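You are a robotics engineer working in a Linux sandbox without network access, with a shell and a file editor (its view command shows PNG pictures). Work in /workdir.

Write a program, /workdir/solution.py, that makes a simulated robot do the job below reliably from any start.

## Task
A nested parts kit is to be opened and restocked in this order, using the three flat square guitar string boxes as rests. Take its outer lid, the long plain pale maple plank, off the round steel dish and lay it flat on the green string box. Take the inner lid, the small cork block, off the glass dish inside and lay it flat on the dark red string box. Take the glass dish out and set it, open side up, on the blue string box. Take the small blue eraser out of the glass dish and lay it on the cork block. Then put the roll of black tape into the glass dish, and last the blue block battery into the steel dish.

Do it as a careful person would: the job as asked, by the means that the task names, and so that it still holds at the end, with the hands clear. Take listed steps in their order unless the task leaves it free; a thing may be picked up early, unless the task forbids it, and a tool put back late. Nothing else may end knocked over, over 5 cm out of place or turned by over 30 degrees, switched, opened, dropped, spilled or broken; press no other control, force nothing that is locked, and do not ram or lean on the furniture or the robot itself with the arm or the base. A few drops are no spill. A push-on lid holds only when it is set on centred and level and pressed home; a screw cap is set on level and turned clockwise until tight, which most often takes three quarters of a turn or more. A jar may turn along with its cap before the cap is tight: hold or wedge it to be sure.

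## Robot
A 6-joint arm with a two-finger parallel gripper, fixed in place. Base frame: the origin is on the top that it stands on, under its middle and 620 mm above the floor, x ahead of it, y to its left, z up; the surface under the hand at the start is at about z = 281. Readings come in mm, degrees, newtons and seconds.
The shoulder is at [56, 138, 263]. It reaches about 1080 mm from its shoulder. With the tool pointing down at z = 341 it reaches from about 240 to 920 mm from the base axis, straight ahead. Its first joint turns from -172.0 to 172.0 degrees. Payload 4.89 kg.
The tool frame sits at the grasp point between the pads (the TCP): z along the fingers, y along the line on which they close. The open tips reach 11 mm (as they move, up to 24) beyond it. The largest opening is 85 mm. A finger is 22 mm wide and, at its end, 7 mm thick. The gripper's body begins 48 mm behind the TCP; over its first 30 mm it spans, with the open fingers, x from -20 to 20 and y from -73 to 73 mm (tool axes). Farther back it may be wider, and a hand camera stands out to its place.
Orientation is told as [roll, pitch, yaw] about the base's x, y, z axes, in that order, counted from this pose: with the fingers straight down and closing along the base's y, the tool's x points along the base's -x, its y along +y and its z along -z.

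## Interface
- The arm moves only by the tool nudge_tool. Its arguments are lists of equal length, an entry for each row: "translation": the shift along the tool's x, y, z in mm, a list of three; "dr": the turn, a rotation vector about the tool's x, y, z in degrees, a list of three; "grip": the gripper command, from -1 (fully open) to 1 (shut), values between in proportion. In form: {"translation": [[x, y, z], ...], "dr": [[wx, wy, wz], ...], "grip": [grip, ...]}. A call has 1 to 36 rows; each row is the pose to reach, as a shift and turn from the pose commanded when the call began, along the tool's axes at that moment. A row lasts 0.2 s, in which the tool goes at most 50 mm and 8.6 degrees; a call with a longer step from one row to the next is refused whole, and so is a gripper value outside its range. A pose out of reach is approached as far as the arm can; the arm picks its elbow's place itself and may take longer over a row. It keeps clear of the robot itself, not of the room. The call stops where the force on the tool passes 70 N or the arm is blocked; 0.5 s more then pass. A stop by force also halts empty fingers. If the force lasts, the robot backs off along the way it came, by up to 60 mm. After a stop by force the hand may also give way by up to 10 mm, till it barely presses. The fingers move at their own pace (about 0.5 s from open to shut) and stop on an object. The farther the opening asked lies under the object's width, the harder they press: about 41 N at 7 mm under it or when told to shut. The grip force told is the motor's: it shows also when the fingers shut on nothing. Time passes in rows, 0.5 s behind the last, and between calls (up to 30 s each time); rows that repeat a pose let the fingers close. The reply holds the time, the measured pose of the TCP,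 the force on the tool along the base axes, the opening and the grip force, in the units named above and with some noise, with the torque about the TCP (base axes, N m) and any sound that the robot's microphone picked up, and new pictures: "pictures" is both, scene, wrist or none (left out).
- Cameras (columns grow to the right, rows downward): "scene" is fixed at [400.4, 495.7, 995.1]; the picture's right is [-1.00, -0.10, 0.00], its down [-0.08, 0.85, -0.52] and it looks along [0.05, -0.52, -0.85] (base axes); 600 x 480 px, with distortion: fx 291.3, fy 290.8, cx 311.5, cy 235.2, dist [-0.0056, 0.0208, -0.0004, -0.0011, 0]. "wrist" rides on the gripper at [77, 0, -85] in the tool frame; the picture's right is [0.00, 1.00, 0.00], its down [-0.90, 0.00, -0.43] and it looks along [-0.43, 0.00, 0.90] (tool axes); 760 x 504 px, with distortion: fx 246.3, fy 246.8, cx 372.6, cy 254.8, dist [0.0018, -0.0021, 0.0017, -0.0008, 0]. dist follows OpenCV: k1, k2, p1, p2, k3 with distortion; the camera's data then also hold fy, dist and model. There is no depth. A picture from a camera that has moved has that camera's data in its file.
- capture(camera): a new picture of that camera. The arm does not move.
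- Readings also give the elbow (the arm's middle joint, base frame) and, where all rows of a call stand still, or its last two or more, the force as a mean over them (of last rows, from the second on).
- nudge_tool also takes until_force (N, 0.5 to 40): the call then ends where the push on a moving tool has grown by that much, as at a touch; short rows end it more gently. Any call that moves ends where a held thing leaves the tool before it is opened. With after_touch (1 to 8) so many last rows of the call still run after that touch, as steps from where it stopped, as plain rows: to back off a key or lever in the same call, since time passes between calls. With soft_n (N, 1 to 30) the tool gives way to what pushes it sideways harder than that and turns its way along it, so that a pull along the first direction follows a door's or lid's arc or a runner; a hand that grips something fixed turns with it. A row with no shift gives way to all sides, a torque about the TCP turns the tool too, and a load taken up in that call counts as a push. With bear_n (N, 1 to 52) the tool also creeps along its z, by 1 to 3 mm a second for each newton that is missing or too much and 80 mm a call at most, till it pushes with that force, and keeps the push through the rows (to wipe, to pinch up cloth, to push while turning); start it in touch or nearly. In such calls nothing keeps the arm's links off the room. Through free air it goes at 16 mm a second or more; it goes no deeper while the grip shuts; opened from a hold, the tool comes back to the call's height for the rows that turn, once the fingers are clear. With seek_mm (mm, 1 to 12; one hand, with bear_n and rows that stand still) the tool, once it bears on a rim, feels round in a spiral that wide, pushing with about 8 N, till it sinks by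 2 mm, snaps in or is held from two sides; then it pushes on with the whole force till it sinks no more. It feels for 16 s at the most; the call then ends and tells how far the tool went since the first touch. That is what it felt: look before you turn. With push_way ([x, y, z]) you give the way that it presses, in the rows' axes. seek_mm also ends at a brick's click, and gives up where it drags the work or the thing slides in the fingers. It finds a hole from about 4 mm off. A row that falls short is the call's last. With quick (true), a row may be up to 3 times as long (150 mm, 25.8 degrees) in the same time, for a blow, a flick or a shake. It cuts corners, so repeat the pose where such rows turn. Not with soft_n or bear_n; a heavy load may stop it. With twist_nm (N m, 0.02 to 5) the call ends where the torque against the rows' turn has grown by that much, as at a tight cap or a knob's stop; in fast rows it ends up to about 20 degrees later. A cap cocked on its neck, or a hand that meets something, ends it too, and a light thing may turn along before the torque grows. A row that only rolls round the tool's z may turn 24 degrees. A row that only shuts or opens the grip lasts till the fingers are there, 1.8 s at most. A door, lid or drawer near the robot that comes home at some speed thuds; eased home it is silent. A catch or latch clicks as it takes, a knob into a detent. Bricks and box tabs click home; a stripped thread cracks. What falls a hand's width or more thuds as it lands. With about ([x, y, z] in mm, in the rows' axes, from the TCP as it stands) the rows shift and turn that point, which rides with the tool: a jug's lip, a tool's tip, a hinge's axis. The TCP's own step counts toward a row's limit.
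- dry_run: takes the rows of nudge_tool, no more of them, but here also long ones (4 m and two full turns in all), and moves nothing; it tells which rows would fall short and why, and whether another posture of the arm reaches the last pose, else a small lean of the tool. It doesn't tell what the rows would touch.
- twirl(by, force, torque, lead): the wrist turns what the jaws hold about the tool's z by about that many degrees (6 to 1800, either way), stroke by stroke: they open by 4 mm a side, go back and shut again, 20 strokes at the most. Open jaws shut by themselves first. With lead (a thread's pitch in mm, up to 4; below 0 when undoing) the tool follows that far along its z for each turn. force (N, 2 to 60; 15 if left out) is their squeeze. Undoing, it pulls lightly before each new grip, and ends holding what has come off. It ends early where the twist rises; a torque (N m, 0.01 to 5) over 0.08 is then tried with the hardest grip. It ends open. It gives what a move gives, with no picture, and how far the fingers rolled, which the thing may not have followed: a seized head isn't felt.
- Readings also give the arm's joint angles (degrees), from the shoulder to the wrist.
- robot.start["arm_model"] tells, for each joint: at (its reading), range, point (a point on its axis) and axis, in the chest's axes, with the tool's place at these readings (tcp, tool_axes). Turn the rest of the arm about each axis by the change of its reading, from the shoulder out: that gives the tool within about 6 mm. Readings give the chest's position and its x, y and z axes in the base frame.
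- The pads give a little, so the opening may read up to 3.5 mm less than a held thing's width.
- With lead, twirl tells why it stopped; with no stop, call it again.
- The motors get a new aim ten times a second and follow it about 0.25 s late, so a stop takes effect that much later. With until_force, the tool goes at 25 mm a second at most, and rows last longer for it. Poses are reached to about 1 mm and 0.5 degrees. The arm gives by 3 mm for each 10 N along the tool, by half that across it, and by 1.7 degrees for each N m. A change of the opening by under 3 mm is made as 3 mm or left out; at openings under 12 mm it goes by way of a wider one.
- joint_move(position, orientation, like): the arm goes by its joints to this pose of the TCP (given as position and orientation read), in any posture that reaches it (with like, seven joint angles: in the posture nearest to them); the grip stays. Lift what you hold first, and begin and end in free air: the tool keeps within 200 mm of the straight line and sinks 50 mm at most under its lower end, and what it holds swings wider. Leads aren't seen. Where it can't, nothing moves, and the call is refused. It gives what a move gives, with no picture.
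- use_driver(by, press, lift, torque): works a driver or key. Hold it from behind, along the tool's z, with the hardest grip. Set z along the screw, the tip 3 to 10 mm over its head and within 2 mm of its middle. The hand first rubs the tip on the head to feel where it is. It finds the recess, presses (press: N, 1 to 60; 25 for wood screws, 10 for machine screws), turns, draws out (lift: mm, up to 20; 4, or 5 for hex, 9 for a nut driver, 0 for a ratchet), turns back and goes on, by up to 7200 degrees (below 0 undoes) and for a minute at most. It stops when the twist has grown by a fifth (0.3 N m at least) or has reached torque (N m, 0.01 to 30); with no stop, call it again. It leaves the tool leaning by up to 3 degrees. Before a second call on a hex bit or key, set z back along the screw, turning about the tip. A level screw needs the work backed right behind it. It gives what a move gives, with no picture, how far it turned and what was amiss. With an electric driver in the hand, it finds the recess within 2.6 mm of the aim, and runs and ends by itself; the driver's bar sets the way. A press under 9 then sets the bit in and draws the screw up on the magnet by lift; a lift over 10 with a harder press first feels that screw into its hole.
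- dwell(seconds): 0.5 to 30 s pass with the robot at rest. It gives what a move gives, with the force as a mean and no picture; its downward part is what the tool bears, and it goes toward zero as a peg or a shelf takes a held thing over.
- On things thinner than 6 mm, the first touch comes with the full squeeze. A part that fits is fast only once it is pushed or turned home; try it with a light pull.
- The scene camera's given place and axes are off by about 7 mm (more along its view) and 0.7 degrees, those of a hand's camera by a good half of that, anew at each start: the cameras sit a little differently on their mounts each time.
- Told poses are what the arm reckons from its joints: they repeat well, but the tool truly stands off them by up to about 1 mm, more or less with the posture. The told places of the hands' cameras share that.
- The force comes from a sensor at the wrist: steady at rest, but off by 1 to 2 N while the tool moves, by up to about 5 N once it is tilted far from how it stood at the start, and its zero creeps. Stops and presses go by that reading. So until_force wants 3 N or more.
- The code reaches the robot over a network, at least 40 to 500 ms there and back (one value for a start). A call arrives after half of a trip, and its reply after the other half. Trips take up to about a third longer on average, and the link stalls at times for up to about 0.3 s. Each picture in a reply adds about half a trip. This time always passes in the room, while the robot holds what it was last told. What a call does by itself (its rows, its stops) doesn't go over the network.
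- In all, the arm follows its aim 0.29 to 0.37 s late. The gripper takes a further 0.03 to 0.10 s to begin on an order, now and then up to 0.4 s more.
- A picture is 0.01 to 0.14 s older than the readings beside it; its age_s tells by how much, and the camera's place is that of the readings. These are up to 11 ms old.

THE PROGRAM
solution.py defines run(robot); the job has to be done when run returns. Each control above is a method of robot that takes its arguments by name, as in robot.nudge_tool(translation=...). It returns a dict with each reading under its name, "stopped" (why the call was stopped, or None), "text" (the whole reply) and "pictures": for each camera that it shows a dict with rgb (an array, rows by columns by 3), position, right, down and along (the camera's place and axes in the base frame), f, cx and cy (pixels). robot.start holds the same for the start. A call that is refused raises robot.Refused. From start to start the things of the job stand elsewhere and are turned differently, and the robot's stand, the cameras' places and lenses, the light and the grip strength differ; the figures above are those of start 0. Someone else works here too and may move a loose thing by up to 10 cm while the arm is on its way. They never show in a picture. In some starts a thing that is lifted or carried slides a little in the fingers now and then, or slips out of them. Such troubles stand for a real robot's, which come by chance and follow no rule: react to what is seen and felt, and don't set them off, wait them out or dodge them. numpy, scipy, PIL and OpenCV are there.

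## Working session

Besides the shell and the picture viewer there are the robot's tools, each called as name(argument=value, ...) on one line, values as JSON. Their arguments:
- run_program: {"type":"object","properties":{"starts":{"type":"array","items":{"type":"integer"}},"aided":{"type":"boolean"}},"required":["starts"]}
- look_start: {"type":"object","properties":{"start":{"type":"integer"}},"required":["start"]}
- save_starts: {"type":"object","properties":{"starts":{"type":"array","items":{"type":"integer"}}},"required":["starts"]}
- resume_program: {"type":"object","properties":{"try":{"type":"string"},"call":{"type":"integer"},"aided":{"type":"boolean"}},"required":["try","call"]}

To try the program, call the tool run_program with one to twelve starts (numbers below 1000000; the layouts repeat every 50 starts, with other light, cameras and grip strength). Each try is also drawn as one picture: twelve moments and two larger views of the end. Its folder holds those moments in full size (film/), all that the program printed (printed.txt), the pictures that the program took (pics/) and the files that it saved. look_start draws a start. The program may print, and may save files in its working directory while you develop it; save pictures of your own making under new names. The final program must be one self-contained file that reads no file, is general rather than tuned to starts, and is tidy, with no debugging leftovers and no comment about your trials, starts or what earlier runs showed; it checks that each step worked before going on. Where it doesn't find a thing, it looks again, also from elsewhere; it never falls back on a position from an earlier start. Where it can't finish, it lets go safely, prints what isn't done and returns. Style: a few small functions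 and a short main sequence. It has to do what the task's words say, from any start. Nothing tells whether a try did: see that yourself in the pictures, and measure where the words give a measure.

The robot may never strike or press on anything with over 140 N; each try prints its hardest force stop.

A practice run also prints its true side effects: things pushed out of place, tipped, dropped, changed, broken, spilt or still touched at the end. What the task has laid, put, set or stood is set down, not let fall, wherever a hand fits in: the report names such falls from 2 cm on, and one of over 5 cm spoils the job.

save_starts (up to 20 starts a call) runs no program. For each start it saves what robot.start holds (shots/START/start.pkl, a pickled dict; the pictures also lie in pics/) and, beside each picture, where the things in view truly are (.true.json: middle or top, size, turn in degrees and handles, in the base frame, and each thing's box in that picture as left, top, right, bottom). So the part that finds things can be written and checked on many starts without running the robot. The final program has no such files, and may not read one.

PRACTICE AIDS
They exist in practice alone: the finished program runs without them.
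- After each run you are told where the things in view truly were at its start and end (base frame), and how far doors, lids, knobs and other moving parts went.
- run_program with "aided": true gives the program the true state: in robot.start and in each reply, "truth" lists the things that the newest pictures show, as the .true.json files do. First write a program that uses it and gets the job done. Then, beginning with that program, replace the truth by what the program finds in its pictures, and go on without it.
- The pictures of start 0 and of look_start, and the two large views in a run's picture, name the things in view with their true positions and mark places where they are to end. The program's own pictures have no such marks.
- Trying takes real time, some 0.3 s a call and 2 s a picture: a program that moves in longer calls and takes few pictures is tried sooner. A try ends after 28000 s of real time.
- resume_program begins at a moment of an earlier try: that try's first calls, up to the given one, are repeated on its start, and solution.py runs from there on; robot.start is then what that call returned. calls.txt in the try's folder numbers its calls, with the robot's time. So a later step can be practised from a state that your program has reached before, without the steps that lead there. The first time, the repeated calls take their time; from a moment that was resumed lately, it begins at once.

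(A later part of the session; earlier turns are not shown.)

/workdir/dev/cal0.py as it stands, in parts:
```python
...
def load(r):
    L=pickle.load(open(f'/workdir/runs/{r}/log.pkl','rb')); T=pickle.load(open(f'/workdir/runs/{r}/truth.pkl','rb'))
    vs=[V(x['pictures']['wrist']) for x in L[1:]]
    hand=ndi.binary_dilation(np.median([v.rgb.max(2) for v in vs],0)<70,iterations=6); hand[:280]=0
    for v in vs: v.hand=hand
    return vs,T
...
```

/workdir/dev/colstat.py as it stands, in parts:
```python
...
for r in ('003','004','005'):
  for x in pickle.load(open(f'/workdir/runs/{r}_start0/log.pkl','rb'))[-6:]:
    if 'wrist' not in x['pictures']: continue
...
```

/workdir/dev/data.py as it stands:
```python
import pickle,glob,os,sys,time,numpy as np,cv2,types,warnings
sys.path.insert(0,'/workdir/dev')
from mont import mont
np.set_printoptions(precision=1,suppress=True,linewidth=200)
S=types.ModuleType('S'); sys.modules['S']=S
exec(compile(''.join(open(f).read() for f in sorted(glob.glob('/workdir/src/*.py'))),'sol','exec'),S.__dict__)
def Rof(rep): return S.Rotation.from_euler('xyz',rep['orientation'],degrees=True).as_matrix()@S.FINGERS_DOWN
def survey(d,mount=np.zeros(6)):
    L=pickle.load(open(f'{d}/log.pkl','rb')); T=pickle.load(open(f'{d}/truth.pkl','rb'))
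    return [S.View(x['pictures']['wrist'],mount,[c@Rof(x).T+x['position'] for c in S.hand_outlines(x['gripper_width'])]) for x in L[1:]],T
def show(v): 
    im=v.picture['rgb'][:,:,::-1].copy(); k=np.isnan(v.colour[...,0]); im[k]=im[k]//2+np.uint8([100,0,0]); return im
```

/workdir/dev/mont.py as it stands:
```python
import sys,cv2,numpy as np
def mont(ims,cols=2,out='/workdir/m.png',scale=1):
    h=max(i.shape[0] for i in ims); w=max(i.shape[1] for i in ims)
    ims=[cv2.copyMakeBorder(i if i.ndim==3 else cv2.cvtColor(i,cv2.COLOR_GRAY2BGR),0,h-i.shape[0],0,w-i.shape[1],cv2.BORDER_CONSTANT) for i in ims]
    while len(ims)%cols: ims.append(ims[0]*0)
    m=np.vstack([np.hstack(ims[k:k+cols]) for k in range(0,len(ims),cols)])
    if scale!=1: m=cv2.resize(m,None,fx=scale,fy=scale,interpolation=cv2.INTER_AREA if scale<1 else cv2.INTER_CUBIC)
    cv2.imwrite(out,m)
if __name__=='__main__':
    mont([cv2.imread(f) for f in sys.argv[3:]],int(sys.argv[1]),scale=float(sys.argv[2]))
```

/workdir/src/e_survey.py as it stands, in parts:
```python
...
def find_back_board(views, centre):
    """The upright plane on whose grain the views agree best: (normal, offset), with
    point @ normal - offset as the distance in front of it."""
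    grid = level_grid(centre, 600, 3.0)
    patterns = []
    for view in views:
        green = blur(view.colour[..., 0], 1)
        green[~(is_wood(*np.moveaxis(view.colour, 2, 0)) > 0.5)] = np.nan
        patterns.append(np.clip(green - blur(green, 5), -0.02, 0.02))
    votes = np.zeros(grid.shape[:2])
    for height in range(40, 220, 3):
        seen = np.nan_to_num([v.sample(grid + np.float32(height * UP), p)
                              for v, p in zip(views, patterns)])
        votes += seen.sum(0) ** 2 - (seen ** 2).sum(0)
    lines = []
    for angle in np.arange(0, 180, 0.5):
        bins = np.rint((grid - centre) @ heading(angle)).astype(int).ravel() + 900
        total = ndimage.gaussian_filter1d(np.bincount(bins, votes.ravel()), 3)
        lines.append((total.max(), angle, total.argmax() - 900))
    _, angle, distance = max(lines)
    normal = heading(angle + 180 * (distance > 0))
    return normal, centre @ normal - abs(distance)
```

View /workdir/m.png

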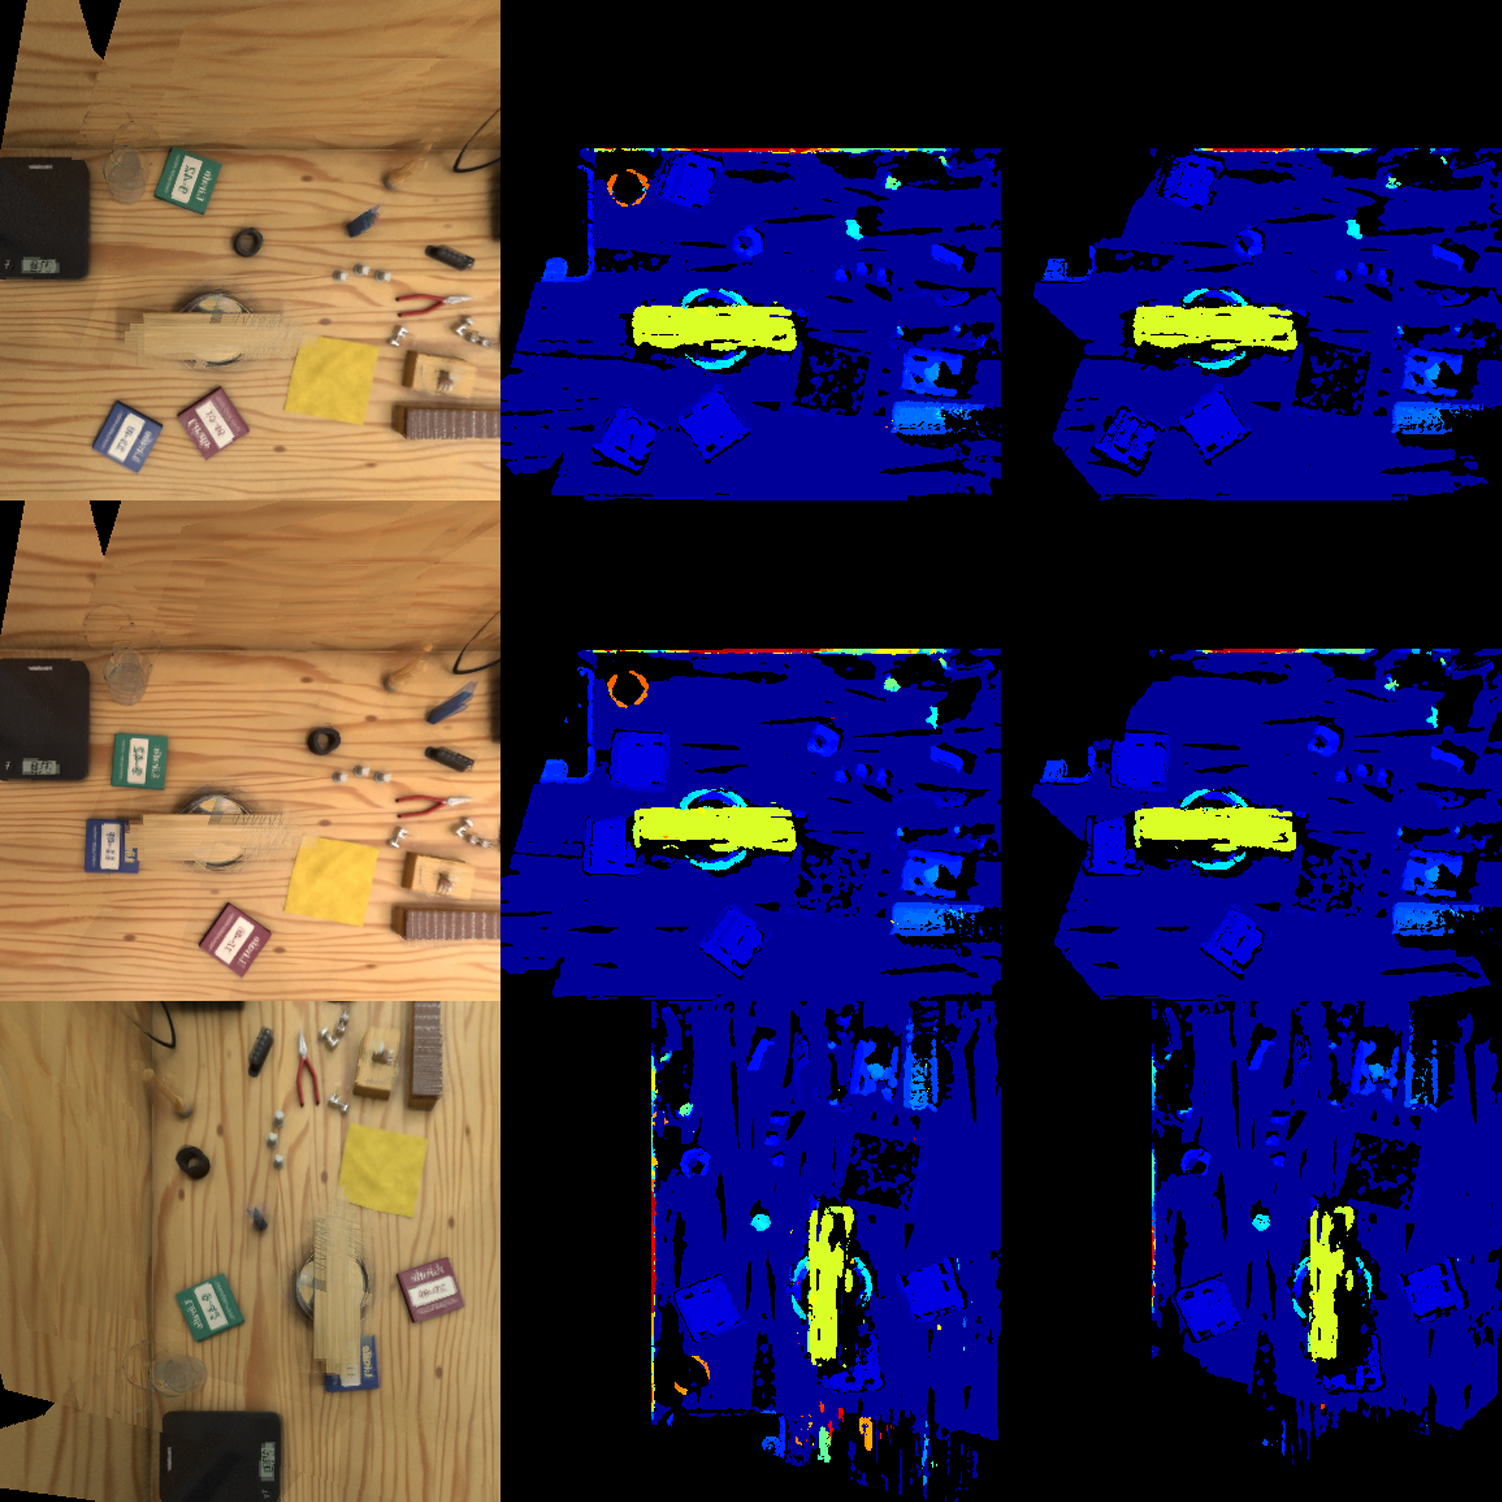

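```bash
cd /workdir/dev; cat > t4.py <<'E'
from data import *
ims=[]
for r in ('003','004','005'):
    L=pickle.load(open(f'/workdir/runs/{r}_start0/log.pkl','rb')); print(r,len(L))
    for k,x in enumerate(L):
        if 'wrist' in x['pictures']:
            im=x['pictures']['wrist']['rgb'][:400,130:630,::-1].copy(); cv2.putText(im,f'{r} {k}',(5,30),0,1,(255,255,255),2); ims.append(im)
print(len(ims)); mont(ims[-30:],6,scale=.55)
E
python3 t4.py
```

```text
003 9
004 7
005 14
29
```

View /workdir/m.png

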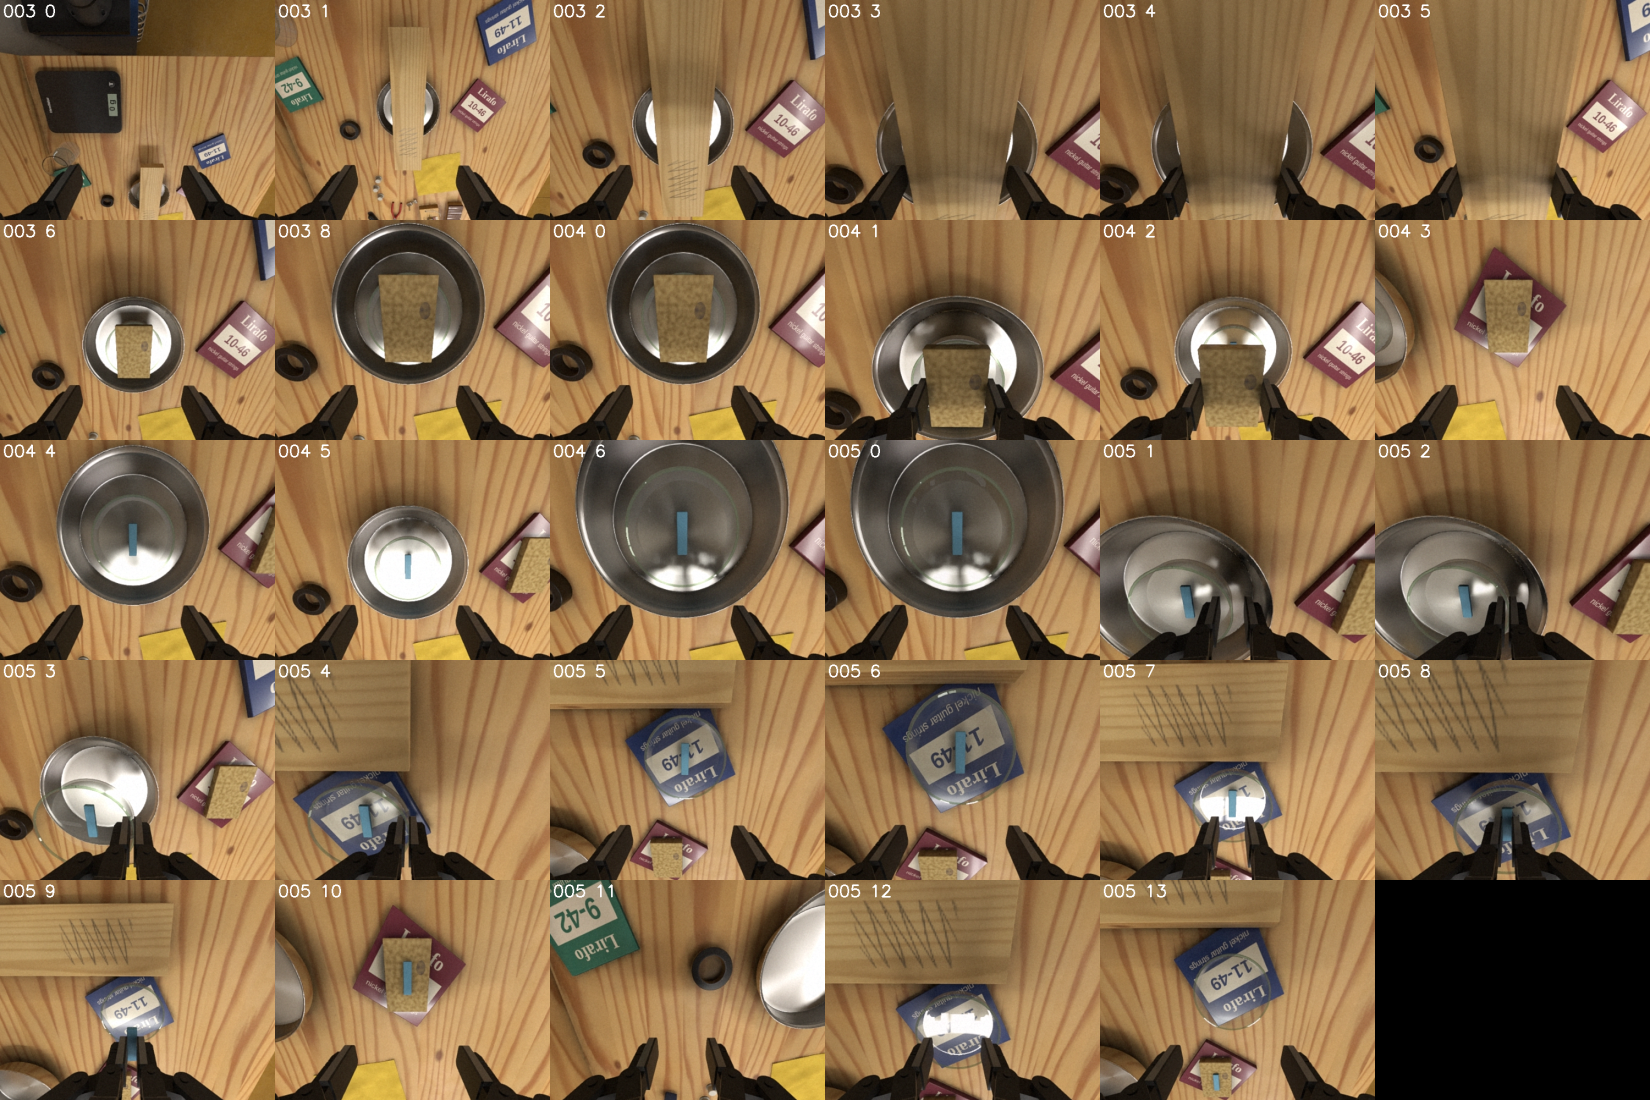

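```bash
cd /workdir; df -h . | tail -1; du -sh runs; python3 - <<'E'
import pickle
for i in (0,20,25):
    s=pickle.load(open(f'shots/{i}/start.pkl','rb'))
    print({k:v for k,v in s.items() if k not in('pictures','text')} if i==0 else (s['arm_model']['point'][:2],s['chest position'],s['position']))
E
cat runs/009_start0/calls.txt | head -5 | cut -c1-200; cat runs/009_start0/pics/001_wrist.json
```

```text
/dev/vda        252G  1.9G   80G   3% /
389M	runs
{'stopped': None, 'clock': 0.0, 'position': [360.9, 143.3, 598.1], 'orientation': [0.0, 0.0, 0.0], 'contact_force': [0.0, 0.0, 0.0], 'moment': [0.0, 0.0, 0.0], 'gripper_width': 85.3, 'grip_force': 0.0, 'joint angles': [1.8, -19.9, 0.0, 83.0, 63.1, 90.0, 1.8], 'elbow': [-84.9, 3.0, 662.9], 'chest position': [0.1, 0.1, 262.9], 'chest axes': [[1.0, 0.0, 0.0], [0.0, 1.0, 0.0], [0.0, 0.0, 1.0]], 'arm_model': {'at': [1.78, -19.88, 0.0, 82.96, 63.13, 90.02, 1.76], 'range': [[-170.0, 170.0], [-95.0, 112.0], [0.0, 0.0], [2.0, 164.0], [-66.0, 273.0], [-170.0, 170.0], [-175.0, 175.0]], 'point': [[60.0, 0.0, 0.0], [55.7, 137.9, 0.0], [55.7, 137.9, 0.0], [-84.7, 2.5, 399.7], [264.7, 13.4, 577.1], [260.8, 140.3, 577.1], [360.8, 143.4, 477.2]], 'axis': [[0.0, 0.0, 1.0], [-0.0311, 0.9995, 0.0], [0.0, 0.0, 0.0], [-0.0311, 0.9995, 0.0], [0.0311, -0.9995, 0.0], [-0.9995, -0.0311, -0.0007], [0.0007, -0.0003, -1.0]], 'slides': [False, False, False, False, False, False, False], 'tcp': [360.9, 143.3, 335.2], 'tool_axes': [[-1.0, -0.0003, -0.0007], [-0.0003, 1.0, -0.0003], [0.0007, -0.0003, -1.0]]}}
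([[60.0, 0.0, 0.0], [101.0, 131.8, 0.0]], [-0.5, -0.1, 263.0], [465.5, 14.3, 532.5])
([[60.0, 0.0, 0.0], [-69.4, 48.1, 0.0]], [0.0, 0.1, 262.9], [59.4, 383.5, 574.6])
1 2.1 s nudge_tool
2 4.4 s nudge_tool
3 6.7 s nudge_tool
4 10.0 s nudge_tool
5 14.9 s nudge_tool
{"position": [461.2, 171.3, 666.6], "right": [-0.3076, 0.9515, -0.0009], "down": [0.8599, 0.2784, 0.4279], "along": [0.4075, 0.1308, -0.9038], "f": 246.3, "cx": 372.6, "cy": 254.8, "fy": 246.8, "dist": [0.0018, -0.0021, 0.0017, -0.0008, 0], "model": "radial", "age_s": 0.095}
```

```bash
cd /workdir; cat > src/a_head.py <<'E'
"""Opens the nested parts kit and restocks it.

The hand camera first surveys the bench: the pictures calibrate the camera's mount and give
the back board and the heights of the clutter. Each step then looks for its two things,
moves one onto the other, and looks again; it is repeated until it is seen to hold.
Lengths are in mm and angles in degrees, in the base frame.
"""
from dataclasses import dataclass, replace
from itertools import product

import cv2
import numpy as np
from scipy import ndimage
from scipy.spatial.transform import Rotation

UP = np.array([0.0, 0.0, 1.0])
LEVEL = 1 - UP
FINGERS_DOWN = np.diag([-1.0, 1.0, -1.0])
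NOMINAL_BENCH = 281.0
SHOULDER = np.array([60.0, 0.0, 263.0])
HAND_LENGTH = 242.0
FULL_STRETCH = 808.0
WRIST_ROOM = 187.0
WIDE_OPEN = 85.0


class Unfinished(Exception):
    """The job cannot be carried on."""


class Setback(Exception):
    """One attempt at a step went wrong; another may work."""


# ---------------------------------------------------------------- geometry

def turn(vectors):
    """The rotation matrices of rotation vectors."""
    return Rotation.from_rotvec(vectors, degrees=True).as_matrix()


def turn_vector(matrix):
    return Rotation.from_matrix(matrix).as_rotvec(degrees=True)


def attitude(angles):
    """The rotation matrices of rows of yaw, roll and pitch."""
    return Rotation.from_euler("ZXY", angles, degrees=True).as_matrix()


def heading(angle):
    return np.stack([np.cos(np.radians(angle)), np.sin(np.radians(angle)), 0 * angle], -1)


def bearing(vector):
    return np.degrees(np.arctan2(vector[..., 1], vector[..., 0]))


def wrap(angle, period=360):
    return (angle + period / 2) % period - period / 2


def length(vector):
    return np.linalg.norm(vector, axis=-1)


def unit(vector):
    return vector / length(vector)[..., None]


def apart(a, b):
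    """The level distance between points."""
    return np.hypot(a[..., 0] - b[..., 0], a[..., 1] - b[..., 1])


def span(reach, step):
    return np.arange(-round(reach / step), round(reach / step) + 1) * float(step)


def lattice(*choices):
    """Every combination of the choices, one to a row."""
    return np.stack(np.meshgrid(*choices, indexing="ij"), -1).reshape(-1, len(choices)) * 1.0


def block(*ranges, step=10):
    """Points that fill a block."""
    return lattice(*(np.linspace(a, b, int(np.ceil((b - a) / step)) + 1) for a, b in ranges))


def level_grid(centre, reach, step):
    """A level square of points around the centre, indexed by [y, x]."""
    x, y = np.meshgrid(span(reach, step), span(reach, step))
    return np.float32(np.dstack([x, y, 0 * x]) + centre)


def ramp(value, zero, one):
    return np.clip((value - zero) / (one - zero), 0, 1)


def blur(image, sigma):
    return cv2.GaussianBlur(np.float32(image), (int(4 * sigma) | 1,) * 2, sigma)


E
cat > src/b_things.py <<'E'
# ---------------------------------------------------------------- the things
# A colour is told by how much greener, bluer and lighter it is than the bench's wood.

def is_wood(green, blue, light):
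    return (ramp(green, 0.07, 0.04) * ramp(green - 0.25 * np.maximum(blue, 0), -0.16, -0.12)
            * ramp(blue, 0.42, 0.3) * ramp(light, -1.2, -0.9))


def is_maple(green, blue, light):
    return ramp(green + 0.3 * blue, 0.0, 0.06) * ramp(green, 0.08, 0.05) * ramp(blue, 0.48, 0.36)


def is_cork(green, blue, light):
    return (ramp(green, 0.0, 0.04) * ramp(green, 0.18, 0.14) * ramp(blue, 0.42, 0.22)
            * ramp(light, -1.6, -1.1))


def is_grey(green, blue, light):
    return ramp(blue - 0.1 * light, 0.25, 0.42) * ramp(blue, 1.0, 0.8) * ramp(abs(green), 0.14, 0.08)


def is_black(green, blue, light):
    return ramp(blue - 0.4 * light, 0.35, 0.75) * ramp(blue, 1.05, 0.85) * ramp(light, 0.1, -0.3)


def is_glass(green, blue, light):
    return ramp(green, -0.1, 0.1)


def is_green(green, blue, light):
    return ramp(green, 0.04, 0.2) * ramp(blue, 0.1, 0.4)


def is_red(green, blue, light):
    return ramp(green - 0.15 * blue, -0.1, -0.2) * ramp(blue, 0.85, 0.7) * ramp(green, -0.04, -0.1)


def is_blue(green, blue, light):
    return ramp(blue, 0.45, 0.95) * ramp(green, 0.08, 0.02) * ramp(green, -0.3, -0.22)


def is_turquoise(green, blue, light):
    return ramp(blue, 0.5, 0.9) * ramp(green, 0.02, 0.11) * ramp(green, 0.4, 0.3)


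@dataclass(eq=False)
class Thing:
    """A block, or with a bore a round thing, that stands level on its foot."""
    name: str
    size: tuple
    colour: object
    bite: float = 0
    bore: float = 0
    floor: float = 0
    foot: np.ndarray = None
    yaw: float = 0.0

    @property
    def top(self):
        return self.foot + self.size[2] * UP

    def seat(self, other):
        """Where the other thing's foot is when it rests on or in the middle of this one."""
        return self.foot + self.floor * UP if other.size[0] < 2 * self.bore else self.top

    def rests_on(self, other):
        seat = other.seat(self)
        return apart(self.foot, seat) < 0.34 * other.size[1] and abs(self.foot[2] - seat[2]) < 3

    def outline(self):
        """Points around the foot and their outward normals, in the thing's own axes."""
        if self.bore:
            normals = heading(np.arange(0, 360, 7.5))
            return normals * self.size[0] / 2, normals
        side, along = lattice([0, 90, 180, 270], span(0.85, 0.17)).T
        points = (heading(side) + heading(side + 90) * along[:, None]) * self.size / 2
        return points, heading(side)

    def body(self):
        """Points on the underside and the top, in the thing's own axes."""
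        x, y, z = np.array(self.size) / 2
        under = self.outline()[0] if self.bore else block((-x, x), (-y, y), (0, 0))
        return np.array([under, under + 2 * z * UP])

    def hull(self):
        return self.body().reshape(-1, 3) @ turn(self.yaw * UP).T + self.foot

    def outside(self, points):
        """How far the points lie outside the footprint; negative within it."""
        if self.bore:
            return apart(points, self.foot) - self.size[0] / 2
        x, y = (abs((points - self.foot) @ heading(self.yaw + 90 * k)) - self.size[k] / 2
                for k in (0, 1))
        return np.where((x > 0) & (y > 0), np.hypot(x, y), np.maximum(x, y))

    def gap(self, points):
        """The level distance from the points to those parts that reach up to them."""
        gap, height = self.outside(points), points[..., 2] - self.foot[2]
        if self.bore:
            hollow = self.bore - apart(points, self.foot)
            gap = np.where(height > self.floor, np.maximum(gap, hollow), gap)
        return np.where(height < self.size[2], gap, np.inf)


class Kit:
    def __init__(self):
        self.plank = Thing("maple plank", (300, 70, 22), is_maple, bite=15)
        self.cork = Thing("cork block", (80, 50, 12), is_cork, bite=9)
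        self.glass = Thing("glass dish", (84, 84, 24), is_glass, bite=14, bore=38, floor=4)
        self.eraser = Thing("eraser", (36, 9, 4), is_turquoise, bite=3)
        self.tape = Thing("tape", (51, 51, 17), is_black, bite=12, bore=16.5)
        self.battery = Thing("battery", (26, 18, 48), is_blue, bite=20)
        self.steel = Thing("steel dish", (148, 148, 42), is_grey, bore=68, floor=14)
        self.green = Thing("green box", (100, 100, 9), is_green)
        self.red = Thing("red box", (100, 100, 9), is_red)
        self.blue = Thing("blue box", (100, 100, 9), is_blue)

    def known(self, but=()):
        return [t for t in vars(self).values() if t.foot is not None and t not in but]


E
cat > src/c_view.py <<'E'
# ---------------------------------------------------------------- pictures

class View:
    """A picture with its camera. Hidden pixels are NaN."""

    def __init__(self, picture, mount=np.zeros(6), hiding=()):
        self.picture = picture
        self.remount(mount)
        rgb = self.hide(blur(picture["rgb"], 0.8) + 6, hiding)
        red, green, blue = np.moveaxis(rgb, 2, 0)
        wooden = (red > green) & (green > 1.2 * blue) & (green < 2.1 * blue) & (red > 80)
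        wood = np.median(rgb[wooden], axis=0) if wooden.any() else np.float32([190, 145, 95])
        red, green, blue = np.moveaxis(np.log(rgb / wood), 2, 0)
        self.colour = np.dstack([green - red - 0.36 * (blue - red), blue - red, green])

    def remount(self, mount):
        """Corrects the camera's told place by a shift and a turn in its own axes."""
        axes = np.array([self.picture[k] for k in ("right", "down", "along")], float).T
        self.eye = np.array(self.picture["position"], float) + axes @ mount[:3]
        self.axes = axes @ turn(mount[3:])

    def project(self, points):
        lens = self.picture
        k1, k2, p1, p2, k3 = (float(k) for k in lens.get("dist", np.zeros(5)))
        local = np.float32(points - np.float32(self.eye)) @ np.float32(self.axes)
        depth = np.maximum(local[..., 2], 1)
        x, y = local[..., 0] / depth, local[..., 1] / depth
        r = x * x + y * y
        near = r < 6
        radial = r * (k1 + r * (k2 + r * k3))
        dx = x * radial + 2 * p1 * x * y + p2 * (r + 2 * x * x)
        dy = y * radial + 2 * p2 * x * y + p1 * (r + 2 * y * y)
        return (float(lens["f"]) * (x + near * dx) + float(lens["cx"]),
                float(lens.get("fy", lens["f"])) * (y + near * dy) + float(lens["cy"]))

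    def hide(self, image, hulls):
        for points in hulls:
            pixels = np.stack(self.project(points), -1).clip(-9000, 9000).astype(np.int32)
            cv2.fillConvexPoly(image, cv2.convexHull(pixels), (np.nan,) * 3)
        return image

    def likeness(self, colour, hiding=()):
        """How well each pixel has that colour, from 0 to 1."""
        return self.hide(np.float32(colour(*np.moveaxis(self.colour, 2, 0))), hiding)

    def sample(self, grid, image=None):
        """What the picture, or a map of the same size, shows at a grid of points."""
        image = self.colour if image is None else image
        return cv2.remap(image, *self.project(grid), cv2.INTER_LINEAR, borderValue=(np.nan,) * 4)


E
cat > src/d_find.py <<'E'
def likely_places(thing, maps, reach, count=3):
    """Copies of the thing at the places within reach where its top face stands out most."""
    step = np.clip(thing.size[1] / 16, 1.5, 2 if thing.bore else 4) * max(1, reach / 400)
    radius = np.hypot(*thing.size[:2]) / 2 + 10
    grid = level_grid(thing.top, reach + radius, step)
    seen = np.ma.masked_invalid([view.sample(grid, image) for view, image in maps]).mean(0)
    seen = np.float32(np.dstack([seen.filled(0), ~np.ma.getmaskarray(seen)]))

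    def mean_under(mask):
        total = cv2.filter2D(seen, -1, np.float32(mask))
        return total[..., 0] / np.maximum(total[..., 1], 0.3 * mask.sum())

    patch = level_grid(thing.top - UP, radius, step)
    period = 1 if thing.bore else 90 if thing.size[0] == thing.size[1] else 180
    yaws = np.arange(0, period, np.clip(900 / thing.size[0], 4, 15))
    gaps = [replace(thing, yaw=yaw).outside(patch) if thing.colour is is_grey
            else replace(thing, yaw=yaw).gap(patch) for yaw in yaws]
    scores = np.array([mean_under(gap < 0) - mean_under((gap > 1) & (gap < 9)) for gap in gaps])
    best = scores.max(0) - (apart(grid, thing.foot) > reach)
    for _ in range(count):
        peak = np.unravel_index(best.argmax(), best.shape)
        best[apart(grid, grid[peak]) < max(12, thing.size[1] / 4)] = -2
        yield replace(thing, foot=grid[peak] - thing.size[2] * UP,
                      yaw=yaws[scores[:, peak[0], peak[1]].argmax()])


def outline_contrast(thing, maps, poses):
    """For rows of x, y, z and yaw: how sharply the thing's colour ends at its outline."""
    rim, normals = (part @ turn(-poses[:, 3:] * UP) for part in thing.outline())
    rim = rim + poses[:, None, :3]
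    skirt = 0 if thing.colour in (is_maple, is_cork, is_glass, is_grey) else thing.size[2]
    pairs = [(-2, 2.5), (-2, -6.5)] if thing.colour is is_glass else [(-d, d) for d in (1, 2.2, 4)]
    contrasts = []
    for view, image in maps:
        facing = ((view.eye - rim) * normals).sum(-1) > 0
        edge = rim + (thing.size[2] - skirt * facing)[..., None] * UP
        contrasts += [view.sample(edge + inner * normals, image)
                      - view.sample(edge + outer * normals, image) for inner, outer in pairs]
    contrasts = np.hstack(contrasts)
    visible = np.isfinite(contrasts).sum(1)
    return np.nansum(contrasts, 1) / np.maximum(visible, 0.3 * contrasts.shape[1])


def refine(thing, maps, free_height):
    """The thing moved to where its outline fits best, with that fit's score."""
    ray = np.mean([view.eye for view, _ in maps], 0) - thing.top
    moves = np.array([[*heading(thing.yaw), 0], [*heading(thing.yaw + 90), 0],
                      [*(2 * ray / ray[2]), 0], [0, 0, 0, 115 / thing.size[0]]])
    both = (0, -1, 1)
    moves = lattice(both, both, both if free_height else [0], [0] if thing.bore else both) @ moves
    pose = np.append(thing.foot, thing.yaw)
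    for step in (4, 3, 3, 2, 2, 1.5, 1, 1, 0.6, 0.4, 0.25):
        scores = outline_contrast(thing, maps, pose + step * moves)
        pose = pose + step * moves[scores.argmax()]
    return scores.max(), replace(thing, foot=pose[:3], yaw=pose[3])


def best_fit(thing, maps, reach, free_height):
    """The best match near the thing's place; a small block may lie on any of its faces."""
    short, middle, long = sorted(thing.size)
    sizes = [(long, middle, short), (long, short, middle), (middle, short, long)]
    fits = [refine(guess, maps, free_height)
            for size in (sizes if long < 50 else [thing.size]) if size[2] < 4 * size[1]
            for guess in likely_places(replace(thing, size=size), maps, reach)]
    return max(fits, key=lambda fit: fit[0] + 0.05 * (fit[1].size == thing.size))


E
python3 - <<'E'
s=open('/workdir/src/e_survey.py').read()
s=s.replace("green[~(is_wood(*np.moveaxis(view.colour, 2, 0)) > 0.5)] = np.nan","green[~(view.likeness(is_wood) > 0.5)] = np.nan")
s=s.rstrip()+'''


def agreement(views, grid):
    """For each view: how well its fine detail on a plane matches that of the others."""
    seen = []
    for view in views:
        detail = view.sample(grid) * np.float32([2, 1, 1])
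        detail -= blur(detail, 1.5)
        seen.append(detail / np.sqrt(blur(np.nansum(detail ** 2, -1), 1.5) + 2e-4)[..., None])
    count, seen = np.isfinite(seen).sum(0)[..., 0], np.nan_to_num(seen)
    total = seen.sum(0)
    return [blur((detail * (total - detail)).sum(-1) / (count + 0.5), 1.5) for detail in seen]


def height_map(views, grid, levels):
    """The heights of what stands on the grid, by a sweep of level planes through the views."""
    shape, step = grid.shape[:2], grid[0, 1, 0] - grid[0, 0, 0]
    eyes = [(view.eye - grid[0, 0]) / [step, step, 1] for view in views]
    best = np.zeros((len(views),) + shape, np.float32)
    level = np.zeros(best.shape, np.uint8)
    for k, height in enumerate(levels):
        for i, score in enumerate(agreement(views, grid + np.float32(height * UP))):
            part = height / eyes[i][2]
            along_rays = np.c_[(1 - part) * np.eye(2), part * eyes[i][:2]]
            score = cv2.warpAffine(score, cv2.invertAffineTransform(along_rays), shape)
            level[i][score > best[i]] = k
            best[i] = np.maximum(best[i], score + 0.1 * (k == 0))
    votes = np.zeros((len(levels),) + shape, np.uint8)
    for i, eye in enumerate(eyes):
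        y, x = np.nonzero(best[i] > 0.22)
        part = levels[level[i, y, x]] / eye[2]
        cells = np.rint([y + part * (eye[1] - y), x + part * (eye[0] - x)]).astype(int)
        hits = np.zeros_like(votes)
        hits[(level[i, y, x], *cells.clip(0, shape[0] - 1))] = 1
        votes += ndimage.maximum_filter1d(hits, 2, 0)
    return ((votes >= 4) * levels[:, None, None]).max(0)


class Room:
    """What is known of the bench, its back board, the clutter and the kit."""
    LEVELS = np.arange(0, 121, 3)
    CELL = 2.5

    def __init__(self):
        self.kit = Kit()
        self.bench = NOMINAL_BENCH
        self.normal, self.offset = UP, -np.inf
        self.grid = self.heights = self.distances = None

    def off_board(self, points):
        return points @ self.normal - self.offset

    def on_bench(self, point):
        return point * LEVEL + self.bench * UP

    def map_clutter(self, views, centre):
        self.grid = level_grid(centre, 480, self.CELL)
        self.heights = height_map(views, self.grid, self.LEVELS) * (self.off_board(self.grid) > 14)
        self.unclutter(self.kit.known())

    def unclutter(self, things):
        """Takes the kit's things, and mere specks, out of the clutter."""
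        for thing in things:
            low = self.heights < thing.top[2] - self.bench + 10
            self.heights[thing.outside(self.grid) < 11 * low] = 0
        patches, _ = ndimage.label(self.heights > 6, np.ones((3, 3)))
        self.heights[(np.bincount(patches.ravel()) < 8)[patches] | (patches == 0)] = 0
        self.distances = np.array([
            cv2.distanceTransform(np.uint8(self.heights <= level), cv2.DIST_L2, 5).clip(0, 99)
            for level in self.LEVELS]) * self.CELL

    def gap(self, points, but=()):
        """The level distance from each point to the nearest obstacle that reaches up to it."""
        gap = np.where(points[..., 2] > self.bench, self.off_board(points), 0)
        if self.distances is not None:
            x, y, z = np.moveaxis((points - self.grid[0, 0]) / [self.CELL, self.CELL, 3], -1, 0)
            gap = np.minimum(gap, ndimage.map_coordinates(self.distances, [z, y, x], order=0,
                                                          mode="nearest"))
        for thing in self.kit.known(but):
            low = points[..., 2] < thing.top[2]
            gap[low] = np.minimum(gap[low], thing.gap(points[low]))
        return gap

    def support(self, thing):
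        """The height of what lies under a thing."""
        seats = [other.seat(thing)[2] for other in self.kit.known([thing])
                 if other.size[0] > 60 and other.outside(thing.foot) < 0]
        return max([z for z in seats if z < thing.foot[2] + 7] + [self.bench])

    def spot(self, thing, views, reach=130, free_height=True):
        """Updates a thing's place from the views, if they show it."""
        covers = [other.hull() for other in self.kit.known([thing, self.kit.glass])
                  if other.foot[2] > thing.foot[2] + 3 and other.top[2] > thing.top[2]]
        maps = [(view, view.likeness(thing.colour, covers)) for view in views]
        score, seen = best_fit(thing, maps, reach, free_height)
        if score < (0.06 if thing.colour is is_glass else 0.3):
            return False
        thing.size, thing.foot, thing.yaw = seen.size, seen.foot, seen.yaw
        sink = thing.foot[2] - self.support(thing)
        if free_height and abs(sink) < 7:
            _, seen = refine(replace(thing, foot=thing.foot - sink * UP), maps, False)
            thing.foot, thing.yaw = seen.foot, seen.yaw
        return True


'''
open('/workdir/src/e_survey.py','w').write(s)
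E
cd dev; cat > t5.py <<'E'
from data import *
import json
for i in range(40):
    s=pickle.load(open(f'/workdir/shots/{i}/start.pkl','rb')); T={t['name']:t for t in json.load(open(f'/workdir/shots/{i}/pics/000_scene.true.json'))['things']}
    v=S.View(s['pictures']['scene']); k=S.Kit(); o=[]; t0=time.time()
    for th,n,z in ((k.plank,'maple blank',331),(k.green,'green string box',281),(k.red,'red string box',281),(k.blue,'blue string box',281)):
        th.foot=np.array([60,0,z*1.]); sc,f=S.best_fit(th,[(v,v.likeness(th.colour))],900,False)
        o.append('%s %.2f %4.0f |'%(n[:3],sc,S.apart(f.foot,np.array(T[n]['centre']))))
    print(i,*o,round(time.time()-t0,1))
E
python3 t5.py
```

```text
0 map 0.53    3 | gre 0.64    4 | red 0.43    1 | blu 0.64    0 | 1.1
1 map 0.43    8 | gre 0.41   13 | red 0.52    5 | blu 0.68  313 | 1.0
2 map 0.53   15 | gre 0.55   16 | red 0.33   15 | blu 0.71   15 | 1.0
3 map 0.39    2 | gre 0.68    1 | red 0.76    4 | blu 0.50    2 | 1.0
4 map 0.41   10 | gre 0.49   18 | red 0.60    9 | blu 0.73    3 | 1.0
5 map 0.42    7 | gre 0.51    9 | red 0.56    5 | blu 0.59    2 | 0.9
6 map 0.47   18 | gre 0.65   17 | red 0.76   25 | blu 0.50   20 | 1.0
7 map 0.48   11 | gre 0.58   10 | red 0.35    8 | blu 0.66    8 | 1.1
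8 map 0.57    9 | gre 0.70   13 | red 0.79   11 | blu 0.34   14 | 1.0
9 map 0.39    8 | gre 0.47   14 | red 0.75    8 | blu 0.51   10 | 1.0
10 map 0.47    9 | gre 0.55   13 | red 0.52    9 | blu 0.52    9 | 1.0
11 map 0.43    9 | gre 0.52   10 | red 0.70    7 | blu 0.54    6 | 1.0
12 map 0.41    8 | gre 0.49   13 | red 0.65    6 | blu 0.43   10 | 1.0
13 map 0.46    6 | gre 0.57   11 | red 0.81    6 | blu 0.84    3 | 1.1
14 map 0.44   12 | gre 0.67   19 | red 0.39   11 | blu 0.62    9 | 1.1
15 map 0.38   10 | gre 0.44    9 | red 0.34   10 | blu 0.40    9 | 1.1
16 map 0.36  718 | gre 0.38   10 | red 0.59    9 | blu 0.48    5 | 1.1
17 map 0.50    9 | gre 0.69    9 | red 0.57    9 | blu 0.74    9 | 1.2
18 map 0.44    9 | gre 0.71    9 | red 0.74   10 | blu 0.63    9 | 1.2
19 map 0.51   15 | gre 0.53   22 | red 0.80   17 | blu 0.64   16 | 1.1
20 map 0.42   19 | gre 0.61   17 | red 0.64   19 | blu 0.31   11 | 1.1
21 map 0.19  569 | gre 0.57    9 | red 0.41    6 | blu 0.43    8 | 1.0
22 map 0.47    3 | gre 0.49    3 | red 0.41    4 | blu 0.60    3 | 1.1
23 map 0.45    9 | gre 0.57    8 | red 0.38   13 | blu 0.73   12 | 1.1
24 map 0.42   18 | gre 0.46   15 | red 0.49   21 | blu 0.43   17 | 1.2
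25 map 0.38   13 | gre 0.72   17 | red 0.60   14 | blu 0.79    9 | 1.2
26 map 0.34   11 | gre 0.53   18 | red 0.53   10 | blu 0.42    9 | 1.1
27 map 0.37   21 | gre 0.48   37 | red 0.71   20 | blu 0.86  421 | 1.2
28 map 0.55   15 | gre 0.72   20 | red 0.71   14 | blu 0.59   15 | 1.1
29 map 0.39   16 | gre 0.42   20 | red 0.73   16 | blu 0.38   12 | 1.2
30 map 0.44  422 | gre 0.52    5 | red 0.70    4 | blu 0.69  390 | 1.1
31 map 0.53    6 | gre 0.69    6 | red 0.39    8 | blu 0.52    5 | 1.1
32 map 0.47    6 | gre 0.66    9 | red 0.47    6 | blu 0.72    3 | 1.1
33 map 0.53    4 | gre 0.50    7 | red 0.72    4 | blu 0.42    8 | 1.1
34 map 0.55    4 | gre 0.74    7 | red 0.30   22 | blu 0.64    3 | 1.1
35 map 0.49   15 | gre 0.53   17 | red 0.83   12 | blu 0.47  301 | 1.1
36 map 0.33    8 | gre 0.41   11 | red 0.60    8 | blu 0.30  380 | 1.0
37 map 0.41   10 | gre 0.62   11 | red 0.78    7 | blu 0.56    9 | 1.1
38 map 0.45    4 | gre 0.74    2 | red 0.64    6 | blu 0.37    8 | 1.0
39 map 0.58    2 | gre 0.49    3 | red 0.76    3 | blu 0.59    7 | 1.0
```

```bash
cd /workdir; cat > src/f_arm.py <<'E'
# ---------------------------------------------------------------- the arm

def fingertip(width):
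    """How far the fingertips reach beyond the TCP at this opening."""
    return np.interp(width, [0, 24, 40, 56, 66, 76, 85], [23.7, 23.8, 22.5, 19.5, 17.2, 14, 10.8])


def hand_hulls(width, pad=5):
    """Corner points, in the tool frame, of the parts of the hand that its camera sees."""
    tip, inner = fingertip(width) + pad, width / 2 - pad
    finger = list(product((inner, inner + 12 + 2 * pad), (tip, tip - 48)))
    linkage = [(inner, tip - 42), (inner + 36, tip - 46), (76, -68), (0, -62)]
    palm = list(product((0, 46), (-47, -64)))
    return [np.array([(x, side * y, z) for y, z in part for x in (-half - pad, half + pad)])
            for part, half in ((finger, 11), (linkage, 17), (palm, 15)) for side in (-1, 1)]


def hand_points(opening, width):
    """Points, in the tool frame, that fill the hand as it closes from the opening to the width."""
    tip, inner = fingertip(width), opening / 2
    finger = block((-11, 11), (0, 1), (-40, 0), step=8)
    finger[:, 1] *= 7 - 0.15 * finger[:, 2]
    half = np.vstack([finger + (0, inner, tip),
                      block((-22, 22), (0, inner + 30), (tip - 40, tip - 40)),
                      block((-22, 22), (inner + 30, 74), (-60, -60)),
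                      block((-32, 32), (0, 44), (-42, -42)),
                      block((-58, 100), (0, 22), (-66, -66)),
                      lattice((-58, 100), (0, 11, 22), (-80, -95, -115))])
    body = [42 * heading(np.arange(0, 360, 30)) - back * UP for back in range(80, 300, 25)]
    return np.vstack([half, half * (1, -1, 1), *body])


def posture(tcp, pointing):
    """For tool poses: the wrist's place, the arm's stretch and the tool's x at zero spin."""
    wrist = tcp - HAND_LENGTH * pointing
    swing = np.degrees(np.arcsin(134 / np.maximum(apart(wrist, SHOULDER), 134)))
    across = heading(bearing(wrist - SHOULDER) - swing + 90)
    ahead = unit(np.cross(pointing, across))
    return wrist, length(wrist - 100 * ahead - 134 * across - SHOULDER), -ahead


def spin(tcp, axes):
    """The angle of the arm's last joint."""
    zero = posture(tcp, axes[..., 2])[2]
    return -bearing(np.einsum("...i,...ij->...j", zero, axes))


def within_reach(tcp, axes):
    """The point, drawn toward the shoulder as far as is needed to reach it."""
    while posture(tcp, axes[:, 2])[1] > FULL_STRETCH + 1:
        tcp = tcp - 2 * unit((tcp - SHOULDER) * (1, 1, 0.1))
    return tcp


def route(start, end):
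    """Poses between two, on which the wrist goes straight and its last joint turns evenly."""
    spins = np.array([spin(*start), spin(*end)])
    count = 2 + int(max(length(end[0] - start[0]) / 25, np.ptp(spins) / 7,
                        length(end[1][:, 2] - start[1][:, 2]) * 10))
    for part in np.linspace(0, 1, count):
        straight = (1 - part) * start[1][:, 2] + part * end[1][:, 2]
        z = unit(straight)
        tcp = (1 - part) * start[0] + part * end[0] + HAND_LENGTH * (z - straight) * LEVEL
        x = turn(spins @ (1 - part, part) * z) @ posture(tcp, z)[2]
        yield tcp, np.stack([x, np.cross(z, x), z], -1)


@dataclass
class Hold:
    """How a thing sits in the hand: its foot and its axes in the tool frame."""
    thing: Thing
    foot: np.ndarray
    axes: np.ndarray
    width: float

    def points(self):
        return self.thing.body().reshape(-1, 3) @ self.axes.T + self.foot


class Arm:
    def __init__(self, robot, room):
        self.robot, self.room = robot, room
        self.mount = np.zeros(6)
        self.opening = WIDE_OPEN
        self.hold = None
        self.read(robot.start)

    def read(self, reply):
        self.tcp = np.array(reply["position"], float)
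        self.axes = Rotation.from_euler("xyz", reply["orientation"], True).as_matrix() @ FINGERS_DOWN
        self.width = reply["gripper_width"]
        if self.hold:
            thing = self.hold.thing
            thing.foot = self.tcp + self.axes @ self.hold.foot
            thing.yaw = bearing(self.axes @ self.hold.axes[:, 0])
            if self.width < 0.55 * self.hold.width:
                self.hold = None
                thing.foot[2] = self.room.support(thing)
                raise Setback(f"the {thing.name} slipped out of the fingers")

    def follow(self, poses, pace=35, **options):
        """Goes through the poses and tells whether it got to the last."""
        rows = [(self.tcp, self.axes)]
        for tcp, axes in poses:
            last, facing = rows[-1]
            swing = turn_vector(facing.T @ axes)
            count = 1 + int(max(length(tcp - last) / pace, length(swing) / 8))
            rows += [(last + part * (tcp - last), facing @ turn(part * swing))
                     for part in np.arange(1, count + 1) / count]
        rows = rows[1:] + rows[-1:]
        for first in range(0, len(rows), 36):
            batch = rows[first:first + 36]
            reply = self.robot.nudge_tool(
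                translation=[((tcp - self.tcp) @ self.axes).tolist() for tcp, _ in batch],
                dr=[turn_vector(self.axes.T @ axes).tolist() for _, axes in batch],
                grip=[1 - 2 * self.opening / WIDE_OPEN] * len(batch), **options)
            self.read(reply)
            if reply["stopped"]:
                return False
        return True

    def shift(self, way, pace=20, **options):
        return self.follow([(self.tcp + way, self.axes)], pace, **options)

    def touch(self, way, force=4):
        """Goes that way slowly and tells whether it was stopped by a touch."""
        return not self.shift(way, pace=4, until_force=force)

    def set_fingers(self, opening):
        self.opening = float(min(opening, WIDE_OPEN))
        self.follow([(self.tcp, self.axes)] * 2)

    def travel(self, tcp, axes):
        """Goes to a pose, over whatever is in the way. A load is kept low and ends above it."""
        poses = list(route((self.tcp, self.axes), (tcp, axes)))
        shape, but, floor = hand_points(self.width, self.width), (), self.room.bench + 95
        if self.hold:
            shape, but, floor = np.vstack([shape, self.hold.points()]), [self.hold.thing], 0
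        heights = []
        for place, facing in poses:
            lift = max(0, floor - place[2])
            while lift < 200 and self.room.gap(shape @ facing.T + place + (lift - 14) * UP,
                                               but, board=False).min() < 16:
                lift += 5
            heights.append(place[2] + lift)
        path = [(place * LEVEL + height * UP, facing)
                for (place, facing), height in zip(poses, ndimage.maximum_filter1d(heights, 3))]
        path += [] if self.hold else [(tcp, axes)]
        if not self.follow([(within_reach(*pose), pose[1]) for pose in path]):
            raise Setback("the arm was stopped on its way")

    def look(self):
        hulls = hand_hulls(self.width)
        if self.hold:
            hulls.append(self.hold.foot + 1.15 * (self.hold.points() - self.hold.foot))
        picture = self.robot.capture(camera="wrist")["pictures"]["wrist"]
        return View(picture, self.mount, [hull @ self.axes.T + self.tcp for hull in hulls])

    def look_from(self, tcp, axes):
        self.travel(tcp, axes)
        return self.look()


E
python3 - <<'E'
s=open('/workdir/src/e_survey.py').read()
s=s.replace('''    def gap(self, points, but=()):''','''    def gap(self, points, but=(), board=True):''').replace("self.off_board(points), 0)","self.off_board(points) if board else 99.0, 0)")
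open('/workdir/src/e_survey.py','w').write(s)
E
cd dev; python3 - <<'E'
from data import *
L=pickle.load(open('/workdir/runs/009_start8/log.pkl','rb'))
for x in L: print(round(S.spin(np.array(x['position']),Rof(x)),1),x['joint angles'][6],round(S.posture(np.array(x['position']),Rof(x)[:,2])[1]),round(np.sqrt(425**2+392**2+2*425*392*np.cos(np.radians(x['joint angles'][3])))))
E
```

```text
-86.5 -86.5 612 612
-9.7 -9.7 719 719
-24.6 -24.7 724 724
-20.7 -20.7 795 795
51.6 51.5 768 768
-74.3 -74.3 766 766
-2.2 -2.2 795 795
-5.3 -5.2 803 803
-7.0 -7.0 802 802
-15.2 -15.2 808 808
-21.6 -21.7 812 812
-22.7 -22.8 803 803
-22.1 -22.1 781 781
```

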